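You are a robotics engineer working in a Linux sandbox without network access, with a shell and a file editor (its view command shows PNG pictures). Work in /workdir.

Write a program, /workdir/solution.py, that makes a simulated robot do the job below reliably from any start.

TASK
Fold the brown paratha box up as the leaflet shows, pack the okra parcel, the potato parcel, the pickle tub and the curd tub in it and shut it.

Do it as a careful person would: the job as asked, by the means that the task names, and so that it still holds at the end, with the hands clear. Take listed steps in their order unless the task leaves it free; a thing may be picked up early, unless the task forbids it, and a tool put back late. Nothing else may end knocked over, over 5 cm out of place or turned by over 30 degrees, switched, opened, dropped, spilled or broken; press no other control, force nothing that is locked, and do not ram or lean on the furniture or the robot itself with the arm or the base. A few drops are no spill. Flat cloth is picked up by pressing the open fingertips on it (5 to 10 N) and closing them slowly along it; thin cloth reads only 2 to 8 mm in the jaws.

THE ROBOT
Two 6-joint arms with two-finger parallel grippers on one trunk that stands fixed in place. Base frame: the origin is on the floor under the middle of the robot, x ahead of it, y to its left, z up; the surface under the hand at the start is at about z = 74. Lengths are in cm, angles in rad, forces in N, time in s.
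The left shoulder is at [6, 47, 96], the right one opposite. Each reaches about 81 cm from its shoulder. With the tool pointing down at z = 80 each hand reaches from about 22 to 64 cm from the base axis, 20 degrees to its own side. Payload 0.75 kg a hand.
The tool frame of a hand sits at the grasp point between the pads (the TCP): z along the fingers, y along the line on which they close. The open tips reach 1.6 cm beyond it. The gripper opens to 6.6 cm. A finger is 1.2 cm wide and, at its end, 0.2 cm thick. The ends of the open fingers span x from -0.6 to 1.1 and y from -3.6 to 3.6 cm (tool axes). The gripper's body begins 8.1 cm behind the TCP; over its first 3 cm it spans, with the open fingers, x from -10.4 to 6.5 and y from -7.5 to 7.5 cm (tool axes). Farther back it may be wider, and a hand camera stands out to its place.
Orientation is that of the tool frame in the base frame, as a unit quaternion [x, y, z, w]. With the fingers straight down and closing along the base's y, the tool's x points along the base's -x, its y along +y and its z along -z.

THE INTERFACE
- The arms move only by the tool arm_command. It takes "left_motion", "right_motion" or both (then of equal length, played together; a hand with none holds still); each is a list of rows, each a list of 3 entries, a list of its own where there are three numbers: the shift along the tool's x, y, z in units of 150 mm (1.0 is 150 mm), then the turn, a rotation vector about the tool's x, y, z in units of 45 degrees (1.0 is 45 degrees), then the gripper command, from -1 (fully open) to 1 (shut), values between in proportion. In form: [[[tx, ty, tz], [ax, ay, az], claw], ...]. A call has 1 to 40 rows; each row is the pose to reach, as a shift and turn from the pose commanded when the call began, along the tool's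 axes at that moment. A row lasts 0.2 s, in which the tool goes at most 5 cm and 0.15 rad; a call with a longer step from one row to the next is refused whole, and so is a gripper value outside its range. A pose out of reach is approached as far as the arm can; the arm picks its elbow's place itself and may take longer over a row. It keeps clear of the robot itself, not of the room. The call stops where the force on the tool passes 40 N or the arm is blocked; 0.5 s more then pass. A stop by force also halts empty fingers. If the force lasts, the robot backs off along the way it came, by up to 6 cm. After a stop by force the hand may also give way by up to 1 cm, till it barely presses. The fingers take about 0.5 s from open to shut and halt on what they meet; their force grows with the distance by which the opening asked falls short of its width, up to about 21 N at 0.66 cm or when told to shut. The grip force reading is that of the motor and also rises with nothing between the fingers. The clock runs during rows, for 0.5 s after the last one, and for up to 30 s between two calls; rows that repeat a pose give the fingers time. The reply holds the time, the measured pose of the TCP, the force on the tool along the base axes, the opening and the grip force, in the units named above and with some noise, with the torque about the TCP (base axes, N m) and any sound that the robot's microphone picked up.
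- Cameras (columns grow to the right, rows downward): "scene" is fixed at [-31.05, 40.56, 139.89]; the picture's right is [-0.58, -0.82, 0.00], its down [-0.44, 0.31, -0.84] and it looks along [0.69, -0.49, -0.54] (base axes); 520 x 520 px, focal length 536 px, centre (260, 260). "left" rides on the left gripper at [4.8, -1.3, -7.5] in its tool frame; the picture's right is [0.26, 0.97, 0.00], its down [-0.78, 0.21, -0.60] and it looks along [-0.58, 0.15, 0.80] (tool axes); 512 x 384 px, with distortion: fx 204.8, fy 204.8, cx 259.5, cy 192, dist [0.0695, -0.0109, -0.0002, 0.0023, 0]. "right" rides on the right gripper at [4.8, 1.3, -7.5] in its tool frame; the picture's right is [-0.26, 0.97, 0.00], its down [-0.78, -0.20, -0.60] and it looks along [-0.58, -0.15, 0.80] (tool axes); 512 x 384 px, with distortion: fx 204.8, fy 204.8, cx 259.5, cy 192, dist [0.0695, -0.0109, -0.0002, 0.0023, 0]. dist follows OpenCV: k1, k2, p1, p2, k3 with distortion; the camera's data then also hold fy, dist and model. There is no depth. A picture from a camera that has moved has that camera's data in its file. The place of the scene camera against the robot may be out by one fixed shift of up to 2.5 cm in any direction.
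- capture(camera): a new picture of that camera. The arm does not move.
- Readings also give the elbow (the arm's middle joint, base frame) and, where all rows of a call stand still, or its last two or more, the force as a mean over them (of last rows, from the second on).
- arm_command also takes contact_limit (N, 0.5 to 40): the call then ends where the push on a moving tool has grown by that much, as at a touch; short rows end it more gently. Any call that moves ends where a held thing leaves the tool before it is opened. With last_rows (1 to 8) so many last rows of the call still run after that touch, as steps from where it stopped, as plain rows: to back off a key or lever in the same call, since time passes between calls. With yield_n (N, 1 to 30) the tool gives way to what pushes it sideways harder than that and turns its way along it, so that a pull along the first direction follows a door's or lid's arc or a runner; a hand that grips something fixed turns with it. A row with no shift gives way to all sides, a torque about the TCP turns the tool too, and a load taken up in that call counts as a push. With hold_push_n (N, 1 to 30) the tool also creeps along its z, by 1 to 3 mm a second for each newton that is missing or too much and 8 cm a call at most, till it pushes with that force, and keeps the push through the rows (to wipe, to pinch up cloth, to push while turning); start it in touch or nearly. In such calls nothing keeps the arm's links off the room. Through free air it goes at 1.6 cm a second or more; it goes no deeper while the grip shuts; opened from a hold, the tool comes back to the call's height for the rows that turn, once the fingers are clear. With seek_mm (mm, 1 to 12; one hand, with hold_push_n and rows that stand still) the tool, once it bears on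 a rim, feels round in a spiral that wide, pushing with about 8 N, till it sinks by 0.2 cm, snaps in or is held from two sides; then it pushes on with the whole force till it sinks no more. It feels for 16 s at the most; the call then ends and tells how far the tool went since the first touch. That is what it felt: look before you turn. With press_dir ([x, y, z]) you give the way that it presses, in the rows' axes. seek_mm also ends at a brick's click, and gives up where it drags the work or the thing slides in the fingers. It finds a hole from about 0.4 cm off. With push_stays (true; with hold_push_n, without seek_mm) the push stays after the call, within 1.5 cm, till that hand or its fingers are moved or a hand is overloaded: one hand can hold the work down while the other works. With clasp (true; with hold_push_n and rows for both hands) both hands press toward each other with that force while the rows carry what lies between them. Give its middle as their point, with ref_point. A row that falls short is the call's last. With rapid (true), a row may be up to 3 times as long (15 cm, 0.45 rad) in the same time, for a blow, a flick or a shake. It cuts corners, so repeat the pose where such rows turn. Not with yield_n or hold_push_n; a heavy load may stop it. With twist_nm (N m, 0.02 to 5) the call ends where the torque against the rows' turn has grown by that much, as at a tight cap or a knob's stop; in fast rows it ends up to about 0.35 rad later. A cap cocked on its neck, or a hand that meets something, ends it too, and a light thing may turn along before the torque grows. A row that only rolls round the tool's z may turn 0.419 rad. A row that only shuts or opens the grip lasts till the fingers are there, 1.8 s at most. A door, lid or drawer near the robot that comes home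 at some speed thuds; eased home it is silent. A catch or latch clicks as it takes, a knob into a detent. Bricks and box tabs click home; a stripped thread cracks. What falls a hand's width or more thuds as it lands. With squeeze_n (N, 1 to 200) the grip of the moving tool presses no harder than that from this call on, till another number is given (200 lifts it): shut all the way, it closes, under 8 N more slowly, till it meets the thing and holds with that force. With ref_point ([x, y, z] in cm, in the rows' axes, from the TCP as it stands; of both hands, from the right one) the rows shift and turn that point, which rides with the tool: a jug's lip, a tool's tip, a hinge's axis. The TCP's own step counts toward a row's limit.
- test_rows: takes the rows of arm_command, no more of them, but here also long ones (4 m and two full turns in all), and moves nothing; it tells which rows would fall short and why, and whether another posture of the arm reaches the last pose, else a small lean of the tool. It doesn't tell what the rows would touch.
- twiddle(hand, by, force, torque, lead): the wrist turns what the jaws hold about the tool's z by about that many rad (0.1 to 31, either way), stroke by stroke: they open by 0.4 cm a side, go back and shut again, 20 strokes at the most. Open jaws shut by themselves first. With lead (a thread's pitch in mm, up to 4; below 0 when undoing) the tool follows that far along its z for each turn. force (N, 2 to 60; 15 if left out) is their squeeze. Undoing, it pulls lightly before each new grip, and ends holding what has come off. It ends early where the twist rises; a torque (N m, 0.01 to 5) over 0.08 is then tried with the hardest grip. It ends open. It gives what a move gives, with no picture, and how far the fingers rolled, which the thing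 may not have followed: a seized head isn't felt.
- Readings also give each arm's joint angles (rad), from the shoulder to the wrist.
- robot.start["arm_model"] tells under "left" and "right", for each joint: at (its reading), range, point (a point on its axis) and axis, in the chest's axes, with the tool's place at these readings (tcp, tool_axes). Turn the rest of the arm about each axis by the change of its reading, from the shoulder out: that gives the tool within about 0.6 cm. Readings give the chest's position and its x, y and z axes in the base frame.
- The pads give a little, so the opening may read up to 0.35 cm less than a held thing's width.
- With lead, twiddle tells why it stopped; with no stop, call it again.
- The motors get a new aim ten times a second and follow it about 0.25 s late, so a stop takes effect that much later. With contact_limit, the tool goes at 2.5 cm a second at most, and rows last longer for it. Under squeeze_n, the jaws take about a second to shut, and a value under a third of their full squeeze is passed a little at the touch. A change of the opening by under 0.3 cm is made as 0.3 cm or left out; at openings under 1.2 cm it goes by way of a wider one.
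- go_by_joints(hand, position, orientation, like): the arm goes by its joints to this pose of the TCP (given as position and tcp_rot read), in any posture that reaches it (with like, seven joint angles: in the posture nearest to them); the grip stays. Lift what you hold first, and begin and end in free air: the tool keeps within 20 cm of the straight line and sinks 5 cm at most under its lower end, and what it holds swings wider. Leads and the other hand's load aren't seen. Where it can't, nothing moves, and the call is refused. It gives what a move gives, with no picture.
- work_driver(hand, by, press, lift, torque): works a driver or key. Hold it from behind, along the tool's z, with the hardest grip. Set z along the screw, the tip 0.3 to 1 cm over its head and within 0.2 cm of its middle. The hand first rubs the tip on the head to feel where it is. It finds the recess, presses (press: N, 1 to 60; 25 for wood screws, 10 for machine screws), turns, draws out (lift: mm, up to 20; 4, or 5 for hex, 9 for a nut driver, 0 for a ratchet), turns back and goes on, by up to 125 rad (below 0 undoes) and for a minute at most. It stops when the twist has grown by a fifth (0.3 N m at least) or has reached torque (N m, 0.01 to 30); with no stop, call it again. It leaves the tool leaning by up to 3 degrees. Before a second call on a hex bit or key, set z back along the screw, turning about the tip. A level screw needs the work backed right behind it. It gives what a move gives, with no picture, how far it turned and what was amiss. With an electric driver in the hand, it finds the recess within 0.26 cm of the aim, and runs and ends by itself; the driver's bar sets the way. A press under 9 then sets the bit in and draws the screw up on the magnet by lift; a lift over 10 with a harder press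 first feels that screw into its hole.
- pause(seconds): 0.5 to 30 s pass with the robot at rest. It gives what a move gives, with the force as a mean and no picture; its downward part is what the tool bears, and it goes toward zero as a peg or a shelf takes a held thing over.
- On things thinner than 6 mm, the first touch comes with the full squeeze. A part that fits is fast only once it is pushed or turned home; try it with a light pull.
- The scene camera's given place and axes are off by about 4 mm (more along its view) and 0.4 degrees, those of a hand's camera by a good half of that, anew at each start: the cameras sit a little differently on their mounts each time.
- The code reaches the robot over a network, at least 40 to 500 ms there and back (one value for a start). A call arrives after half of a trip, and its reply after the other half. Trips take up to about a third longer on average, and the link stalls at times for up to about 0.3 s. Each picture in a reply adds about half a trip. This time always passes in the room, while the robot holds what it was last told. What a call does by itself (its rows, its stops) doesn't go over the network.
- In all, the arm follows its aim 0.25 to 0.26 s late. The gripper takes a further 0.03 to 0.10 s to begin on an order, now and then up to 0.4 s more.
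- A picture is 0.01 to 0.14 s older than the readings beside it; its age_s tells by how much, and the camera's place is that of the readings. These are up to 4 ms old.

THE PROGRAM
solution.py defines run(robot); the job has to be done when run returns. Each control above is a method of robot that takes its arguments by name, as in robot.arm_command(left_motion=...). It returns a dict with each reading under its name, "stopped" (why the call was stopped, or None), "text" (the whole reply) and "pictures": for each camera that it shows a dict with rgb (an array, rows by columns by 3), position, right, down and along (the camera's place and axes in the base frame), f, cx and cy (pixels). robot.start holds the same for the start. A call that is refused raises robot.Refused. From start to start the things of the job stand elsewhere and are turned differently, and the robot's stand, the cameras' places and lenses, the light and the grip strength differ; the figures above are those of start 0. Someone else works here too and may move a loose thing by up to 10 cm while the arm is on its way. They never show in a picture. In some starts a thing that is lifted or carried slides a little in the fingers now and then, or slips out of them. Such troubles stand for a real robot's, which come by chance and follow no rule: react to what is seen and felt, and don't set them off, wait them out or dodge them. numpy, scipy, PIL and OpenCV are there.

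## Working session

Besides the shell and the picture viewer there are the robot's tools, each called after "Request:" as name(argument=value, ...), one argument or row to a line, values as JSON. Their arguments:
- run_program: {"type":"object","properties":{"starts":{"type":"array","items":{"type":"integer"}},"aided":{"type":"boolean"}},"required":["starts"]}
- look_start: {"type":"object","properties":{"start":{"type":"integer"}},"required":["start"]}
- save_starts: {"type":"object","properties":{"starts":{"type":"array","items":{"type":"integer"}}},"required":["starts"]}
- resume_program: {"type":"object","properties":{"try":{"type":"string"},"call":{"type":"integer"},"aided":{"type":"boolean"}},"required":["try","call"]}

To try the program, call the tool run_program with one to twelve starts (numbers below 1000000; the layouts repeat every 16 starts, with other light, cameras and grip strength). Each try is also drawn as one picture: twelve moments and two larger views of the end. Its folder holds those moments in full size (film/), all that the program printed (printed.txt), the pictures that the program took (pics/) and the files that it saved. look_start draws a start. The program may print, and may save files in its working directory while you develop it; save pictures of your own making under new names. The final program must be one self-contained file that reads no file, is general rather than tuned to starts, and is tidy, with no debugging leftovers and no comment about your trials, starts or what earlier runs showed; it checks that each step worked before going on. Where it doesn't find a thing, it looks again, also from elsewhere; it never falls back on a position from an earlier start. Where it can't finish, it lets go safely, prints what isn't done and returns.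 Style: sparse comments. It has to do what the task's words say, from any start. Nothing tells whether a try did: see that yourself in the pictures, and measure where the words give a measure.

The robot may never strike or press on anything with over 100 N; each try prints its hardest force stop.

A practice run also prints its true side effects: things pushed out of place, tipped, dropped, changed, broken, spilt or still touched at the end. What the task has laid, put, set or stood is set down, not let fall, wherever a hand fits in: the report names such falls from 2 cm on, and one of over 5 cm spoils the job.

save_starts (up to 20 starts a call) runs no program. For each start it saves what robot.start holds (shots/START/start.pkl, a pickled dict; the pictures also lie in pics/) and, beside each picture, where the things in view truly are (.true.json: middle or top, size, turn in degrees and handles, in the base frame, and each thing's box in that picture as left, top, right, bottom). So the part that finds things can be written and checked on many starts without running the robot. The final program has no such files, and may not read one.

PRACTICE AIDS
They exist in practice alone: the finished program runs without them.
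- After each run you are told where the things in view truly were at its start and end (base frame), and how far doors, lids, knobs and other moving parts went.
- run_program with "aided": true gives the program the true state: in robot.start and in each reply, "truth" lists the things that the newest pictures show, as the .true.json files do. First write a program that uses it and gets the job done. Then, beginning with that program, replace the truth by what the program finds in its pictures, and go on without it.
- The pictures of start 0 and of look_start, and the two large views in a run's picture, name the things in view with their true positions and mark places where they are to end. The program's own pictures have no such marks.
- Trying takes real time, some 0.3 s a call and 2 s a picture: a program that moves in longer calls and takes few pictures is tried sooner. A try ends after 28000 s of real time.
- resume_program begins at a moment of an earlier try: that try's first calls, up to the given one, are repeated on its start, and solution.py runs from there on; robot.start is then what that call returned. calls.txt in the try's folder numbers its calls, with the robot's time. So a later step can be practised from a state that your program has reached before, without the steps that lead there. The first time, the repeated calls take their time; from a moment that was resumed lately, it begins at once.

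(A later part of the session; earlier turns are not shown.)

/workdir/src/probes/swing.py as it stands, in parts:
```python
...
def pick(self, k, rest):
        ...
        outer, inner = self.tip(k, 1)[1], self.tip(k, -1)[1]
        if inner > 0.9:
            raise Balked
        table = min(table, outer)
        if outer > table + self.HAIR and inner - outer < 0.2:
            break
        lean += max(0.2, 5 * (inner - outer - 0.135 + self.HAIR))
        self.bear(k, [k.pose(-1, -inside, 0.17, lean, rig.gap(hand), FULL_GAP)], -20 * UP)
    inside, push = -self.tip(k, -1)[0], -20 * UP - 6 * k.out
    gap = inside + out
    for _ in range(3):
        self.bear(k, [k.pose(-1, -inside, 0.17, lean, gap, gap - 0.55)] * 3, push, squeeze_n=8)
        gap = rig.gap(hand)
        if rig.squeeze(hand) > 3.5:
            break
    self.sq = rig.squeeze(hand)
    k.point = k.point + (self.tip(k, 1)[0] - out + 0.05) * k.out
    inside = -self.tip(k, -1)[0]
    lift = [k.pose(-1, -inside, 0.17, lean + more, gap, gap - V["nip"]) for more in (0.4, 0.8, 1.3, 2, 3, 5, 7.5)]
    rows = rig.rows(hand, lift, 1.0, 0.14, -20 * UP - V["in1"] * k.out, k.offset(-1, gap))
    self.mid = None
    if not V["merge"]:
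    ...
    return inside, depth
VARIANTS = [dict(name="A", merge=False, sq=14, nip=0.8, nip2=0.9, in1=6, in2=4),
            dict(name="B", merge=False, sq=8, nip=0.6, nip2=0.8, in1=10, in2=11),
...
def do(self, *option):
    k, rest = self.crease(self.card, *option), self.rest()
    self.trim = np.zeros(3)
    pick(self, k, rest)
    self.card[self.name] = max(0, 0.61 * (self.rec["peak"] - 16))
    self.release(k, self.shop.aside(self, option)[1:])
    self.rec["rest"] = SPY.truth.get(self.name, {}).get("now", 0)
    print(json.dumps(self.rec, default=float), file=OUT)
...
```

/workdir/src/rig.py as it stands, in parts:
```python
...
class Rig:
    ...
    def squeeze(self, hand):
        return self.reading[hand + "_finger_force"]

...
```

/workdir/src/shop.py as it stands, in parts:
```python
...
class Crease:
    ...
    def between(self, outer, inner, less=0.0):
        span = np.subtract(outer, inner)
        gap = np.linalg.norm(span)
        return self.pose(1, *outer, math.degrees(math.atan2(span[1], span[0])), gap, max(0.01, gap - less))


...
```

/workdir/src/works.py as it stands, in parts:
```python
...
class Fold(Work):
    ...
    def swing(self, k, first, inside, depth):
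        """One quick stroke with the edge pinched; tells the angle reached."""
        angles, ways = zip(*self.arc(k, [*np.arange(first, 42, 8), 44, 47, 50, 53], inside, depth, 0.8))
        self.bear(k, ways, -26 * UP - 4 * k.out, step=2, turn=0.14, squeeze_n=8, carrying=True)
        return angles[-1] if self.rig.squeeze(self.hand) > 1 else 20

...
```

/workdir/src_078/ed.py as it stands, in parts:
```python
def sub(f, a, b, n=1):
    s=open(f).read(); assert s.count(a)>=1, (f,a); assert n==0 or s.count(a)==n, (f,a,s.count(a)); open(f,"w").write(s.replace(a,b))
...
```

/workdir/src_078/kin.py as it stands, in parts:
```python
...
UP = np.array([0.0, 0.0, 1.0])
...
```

```bash
cd /workdir/src; cat > sw.py <<'EOF'
import json,glob,collections,sys
R=collections.defaultdict(list)
for f in sorted(glob.glob("/workdir/runs/%03d_start*/swings.txt"%int(sys.argv[1]))):
    for l in open(f):
        r=json.loads(l); sh="".join(w[0] for w in r["name"].split())
        R[r["V"],"R" if sh[0]=="r" else "L"].append("%s%s@%d:%s%.0f/%.0f(%.1f>%.1f)"%(sh,f.split("start")[1][:2],r["call"],"" if r["sq"]>3.5 else "NOPINCH ",r["mid"][0] if r["mid"] else -1,r["peak"],r["inside"],r["after"]) if r["peak"]<35 else "%.0f"%r["peak"])
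for k in sorted(R): print(k,len(R[k]),"ok",sum("@" not in x for x in R[k])," ".join(R[k]))
EOF
python3 sw.py 79; cut -c1-200 /tmp/t11.out | grep -v route | grep -E "^[0-9]|Trouble|LIMIT|roll|latch|inside|pack the" | head -90
```

```text
('A', 'L') 10 ok 3 47 ls56@150:1/1(0.8>0.9) 43 39 llw58@103:10/1(1.5>1.6) llw58@118:11/5(1.6>1.8) lf58@141:10/18(1.9>1.6) ls60@143:9/4(1.0>1.2) ls60@158:13/19(0.9>0.8) lf63@142:12/19(1.7>1.3)
('A', 'R') 8 ok 3 rs48@54:8/12(0.9>0.3) rlw50@108:10/0(1.5>1.4) rlw50@137:10/6(1.2>0.7) 43 41 rlw56@119:9/2(1.4>1.4) rs63@62:8/6(0.8>0.9) 47
('B', 'L') 8 ok 6 49 54 49 ls55@79:9/16(1.0>1.7) lf55@114:10/19(1.6>1.8) 49 54 55
('B', 'R') 7 ok 1 47 rlw50@79:10/0(1.2>1.3) rlw52@79:10/14(1.2>1.3) rs57@71:9/8(0.7>0.8) rs58@69:9/6(0.9>1.0) rs60@96:9/0(0.9>1.0) rlw62@74:1/1(1.0>1.1)
('C', 'L') 9 ok 7 48 ls50@153:-1/0(0.9>1.1) lf50@195:-1/24(1.6>1.6) 48 53 50 53 47 51
('C', 'R') 5 ok 2 rlw50@93:-1/0(1.2>1.3) 42 rs56@66:-1/4(1.0>1.1) 54 rs60@84:-1/0(0.8>0.9)
('D', 'L') 11 ok 8 ls48@70:-1/1(1.1>1.2) 55 ls53@135:-1/3(1.1>1.3) 53 54 54 lf60@203:-1/1(1.7>1.8) 55 47 48 54
('D', 'R') 10 ok 5 rlw50@123:-1/0(1.2>1.3) rlw51@78:-1/13(1.5>1.6) 64 47 51 rs60@73:-1/0(0.9>0.9) rs60@110:-1/0(0.9>1.0) rs60@121:-1/10(0.8>0.9) 44 51
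0 [ 30.36 -18.79 -36.29]
    wall over and latch it (-33, 12) slack -2.1 room 4.4 -> [ 35. -14. -28.] (0, 0, 1) 1.1s
    pack the box (0,) slack 0.9 room 4.5 -> [ 35. -26.  20.] (0, 0, 1) 0.9s
   sides 135/698/22 ears 48/344/8 inner_wall 48/259/9 front_wall 31/161/7 roll 44/187/5 lid_flaps 131/727/22 back_ears 16/132/4 back_wall 24/160/5 pack 105/559/19 shut 20/201/5
1 [ 32.27 -30.     5.96]
    wall over and latch it (-33, 12) slack -2.0 room 3.5 -> [ 37. -20. -40.] (0, 0, 1) 0.8s
    pack the box (0,) slack 2.0 room -2.0 -> [ 35. -26.  20.] (0, 0, 1) 0.6s
   sides 135/707/22 ears 48/345/8 inner_wall 48/259/9 front_wall 31/161/7 roll 44/192/5 lid_flaps 131/723/22 back_ears 23/169/5 back_wall 16/116/3 pack 79/422/15 shut 20/206/5
2 [ 35.1  -36.95   3.1 ]
    wall over and latch it (-25, 12) slack -2.1 room 4.3 -> [ 30. -22.  -4.] (0, 0, 1) 0.9s
    pack the box (-12,) slack 0.6 room -3.0 -> [ 35. -26.  20.] (0, 0, 1) 0.7s
   sides 135/706/22 ears 48/345/8 inner_wall 48/263/9 front_wall 31/161/7 roll 44/192/5 lid_flaps 131/730/22 back_ears 23/173/5 back_wall 16/117/3 pack 68/368/13 shut 20/198/5
3 [ 36.25 -30.09  12.96]
    wall over and latch it (-25, 12) slack -2.2 room 1.4 -> [ 30. -23.  -8.] (0, 0, 1) 0.8s
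      LIMIT 317 left [ 30.17 -12.27  77.12] -0.2 [ 1.35  1.24  0.55 -0.6   1.21  1.41] ['roll', 'carry_out', 'do', 'move', 'move']
      LIMIT 322 left [ 30.17 -12.27  77.12] -0.2 [ 1.35  1.24  0.55 -0.6   1.21  1.41] ['<module>', 'roll', 'carry_out', 'do', 'grip']
    pack the box (0,) slack 1.5 room -2.9 -> [ 33. -28.  24.] (0, 0, 1) 0.6s
   sides 142/729/24 ears 62/422/10 inner_wall 48/263/9 front_wall 31/161/7 roll 44/192/5 lid_flaps 131/723/22 back_ears 23/168/5 back_wall 16/118/3 pack 81/466/15 shut 20/214/5
4 [ 42.93 -26.03  -5.75]
    wall over and latch it (-25, 12) slack -4.9 room 9.0 -> [ 38. -18. -24.] (0, 0, 1) 1.5s
    pack the box (-12,) slack -1.2 room 0.8 -> [ 35. -26.  20.] (0, 0, 1) 1.2s
   sides 135/704/22 ears 48/371/8 inner_wall 48/263/9 front_wall 31/161/7 roll 44/185/5 lid_flaps 124/699/21 back_ears 23/161/5 back_wall 16/113/3 pack 111/623/21 shut 20/202/5
5 [ 49.74 -27.38   9.23]
    wall over and latch it (-25, 12) slack -4.0 room 9.1 -> [ 33. -18.   8.] (0, 0, 1) 1.4s
    pack the box (-12,) slack 0.3 room -0.7 -> [ 46. -29. -24.] (0, 0, 1) 1.3s
   sides 135/714/23 ears 48/362/8 inner_wall 48/255/9 front_wall 31/161/7 roll 44/193/5 lid_flaps 124/687/21 back_ears 23/173/5 back_wall 16/116/3 pack 85/545/17 shut 20/204/5
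6 [ 38.21 -13.09  -7.53]
    wall over and latch it (-33, 12) slack -2.1 room 3.9 -> [ 36. -17. -28.] (0, 0, 1) 0.9s
    pack the box (0,) slack 1.3 room 4.5 -> [ 35. -24.  16.] (0, 0, 1) 0.7s
   sides 129/680/22 ears 48/370/8 inner_wall 55/308/10 front_wall 31/161/7 roll 44/186/5 lid_flaps 124/692/21 back_ears 16/133/4 back_wall 24/159/5 pack 105/559/19 shut 20/199/5
7 [ 33.47 -26.11 -24.95]
    wall over and latch it (-25, 12) slack -2.5 room 6.2 -> [ 32. -20.   0.] (0, 0, 1) 1.4s
    pack the box (0,) slack 0.5 room -1.2 -> [ 35. -26.  20.] (0, 0, 1) 0.8s
   sides 135/703/22 ears 48/359/8 inner_wall 48/263/9 front_wall 31/164/7 roll 44/190/5 lid_flaps 117/652/20 back_ears 23/169/5 back_wall 16/116/3 pack 79/445/15 shut 20/205/5
8 [ 42.38 -11.55 -15.53]
    wall over and latch it (-25, 12) slack -2.8 room 10.1 -> [ 37. -18. -24.] (0, 0, 1) 1.7s
    pack the box (-12,) slack -0.9 room 3.3 -> [ 35. -26.  20.] (0, 0, 1) 1.2s
   sides 135/702/23 ears 48/360/8 inner_wall 55/289/10 front_wall 31/164/7 roll 44/184/5 lid_flaps 124/701/21 back_ears 23/162/5 back_wall 16/113/3 pack 105/587/19 shut 20/202/5
9 [ 26.98 -28.64 -14.  ]
    wall over and latch it (-25, 12) slack -2.3 room 3.5 -> [ 34. -20. -24.] (0, 0, 1) 0.9s
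    pack the box (0,) slack 0.4 room -1.3 -> [ 35. -26.  20.] (0, 0, 1) 0.7s
   sides 135/700/22 ears 48/345/8 inner_wall 48/259/9 front_wall 31/161/7 roll 44/184/5 lid_flaps 131/722/22 back_ears 23/173/5 back_wall 16/116/3 pack 79/442/15 shut 20/204/5
10 [ 33.74 -27.69 -28.02]
    wall over and latch it (-15, 12) slack -2.1 room 4.3 -> [ 37. -18. -24.] (0, 0, 1) 1.2s
    pack the box (0,) slack 1.7 room 4.4 -> [ 35. -24.  16.] (0, 0, 1) 0.7s
   sides 135/705/22 ears 48/371/8 inner_wall 48/267/9 front_wall 31/167/7 roll 44/185/5 lid_flaps 124/699/21 back_ears 23/173/5 back_wall 16/116/3 pack 105/563/19 shut 20/201/5
11 [ 41.83 -17.56   0.99]
    wall over and latch it (-25, 12) slack -6.2 room 9.4 -> [ 37. -17. -28.] (0, 0, 1) 1.7s
    pack the box (-12,) slack -3.8 room 7.2 -> [ 46. -29. -24.] (0, 0, -1) 1.2s
   sides 130/694/22 ears 48/370/8 inner_wall 48/263/9 front_wall 31/164/7 roll 44/188/5 lid_flaps 124/701/21 back_ears 23/162/5 back_wall 16/112/3 pack 105/592/19 shut 20/202/5
12 [ 28.11  -9.99 -16.13]
    wall over and latch it (-15, 12) slack -2.9 room 4.5 -> [ 35. -17. -32.] (0, 0, 1) 1.2s
    pack the box (0,) slack 1.1 room 4.5 -> [ 35. -26.  20.] (0, 0, 1) 0.8s
   sides 135/687/22 ears 48/345/8 inner_wall 48/259/9 front_wall 31/161/7 roll 44/189/5 lid_flaps 131/723/22 back_ears 16/131/4 back_wall 24/165/5 pack 105/557/19 shut 20/201/5
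13 [ 39.91 -15.19  10.06]
    wall over and latch it (-33, 12) slack -2.2 room 4.8 -> [ 37. -17. -28.] (0, 0, 1) 1.3s
    pack the box (-12,) slack -0.9 room 1.8 -> [ 35. -26.  20.] (0, 0, 1) 1.1s
   sides 136/713/23 ears 48/360/8 inner_wall 48/260/9 front_wall 31/161/7 roll 44/188/5 lid_flaps 124/699/21 back_ears 23/163/5 back_wall 16/113/3 pack 94/512/17 shut 20/210/5
14 [ 33.02 -23.42   7.45]
    wall over and latch it (-25, 12) slack -2.3 room 5.1 -> [ 37. -18. -24.] (0, 0, 1) 1.5s
    pack the box (0,) slack 0.5 room 4.0 -> [ 35. -26.  20.] (0, 0, 1) 0.9s
   sides 135/705/22 ears 48/358/8 inner_wall 48/263/9 front_wall 31/161/7 roll 44/184/5 lid_flaps 124/701/21 back_ears 23/169/5 back_wall 16/116/3 pack 105/570/19 shut 20/202/5
15 [ 34.76 -20.26   4.77]
    wall over and latch it (-33, 12) slack -2.3 room 4.5 -> [ 36. -16. -28.] (0, 0, 1) 1.2s
    pack the box (0,) slack 2.0 room 4.1 -> [ 35. -26.  20.] (0, 0, 1) 0.8s
   sides 135/707/22 ears 48/345/8 inner_wall 48/263/9 front_wall 31/161/7 roll 44/184/5 lid_flaps 124/690/21 back_ears 16/135/4 back_wall 24/161/5 pack 92/529/17 shut 20/201/5
```

```bash
cd /workdir/src; PYTHONPATH=.:$PYTHONPATH python3 - <<'EOF'
from ed import *
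between("probes/swing.py", "VARIANTS = [", "def do(", '''VARIANTS = [dict(name="E", merge=True, sq=5, nip=0.6, nip2=0.8, in1=3, in2=3),
            dict(name="F", merge=True, sq=3.5, nip=0.6, nip2=0.8, in1=2, in2=2),
            dict(name="G", merge=True, sq=7, nip=0.6, nip2=0.8, in1=0, in2=-1)]
''')
sub("probes/swing.py", "-20 * UP - 6 * k.out\n", '-20 * UP - max(V["in1"], 3) * k.out\n')
sub("probes/swing.py", "push, squeeze_n=8)", 'push, squeeze_n=V["sq"])')
sub("probes/swing.py", "if rig.squeeze(hand) > 3.5:", 'if rig.squeeze(hand) > 0.45 * V["sq"]:')
sub("sw.py", '>3.5', '>1.5')
EOF
./mk.sh kin.py rig.py see.py eyes.py room.py shop.py works.py items.py pack.py job.py dbg.py probes/swing.py; grep -h -B3 "stopped in row.*force" ../runs/079_start{50,56,58,60,63}/log.txt | sed -e 's/  */ /g' | cut -c1-200 | grep -E "stopped|PLAN"
```

```text
153 t293.8 r 13 at [ 50.22 -34.61 75.38] err [ 1.56 0.16 -1.78] [-2.2 40. 0.3] F [-0.6 -0.9 -0.1] gap 6.0 0.1 stopped in row 3 (right hand): the force on the tool passed its limit at 40 N (the reading
149 t241.3 r 7 at [ 55.91 -40.07 75.49] err [ 0.15 -0.11 -0.55] [1.1 7.9 0.3] F [-4. -0.9 0.1] gap 5.83 2.8 stopped in row 2 (right hand): the force on the tool passed its limit at 40 N (the readings 
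47 t100.5 r 15 at [ 30.34 -33.44 75.52] err [-5.56 -7.61 -0.2 ] [-1.2 1.7 0.1] F [0.8 1.9 5.3] gap 0.5 0.1 stopped in row 6 (right hand): the force on the tool passed its limit at 40 N (the readings a
158 t242.0 r 6 at [ 47.41 -31.91 76.92] err [-0.1 -0.12 -0.28] [0.2 2.3 0.1] F [1.4 0.2 1.5] gap 5.03 0.1 stopped in row 6 (right hand): the force on the tool passed its limit at 40 N (the readings ar
125 t239.6 r 4 at [ 45.84 -36.87 77.04] err [-0.25 -0.11 -0.35] [-0.7 -0.5 0.2] F [-0.8 0.5 8.6] gap 5.6 0.1 stopped in row 2 (right hand): the force on the tool passed its limit at 40 N (the readings
```

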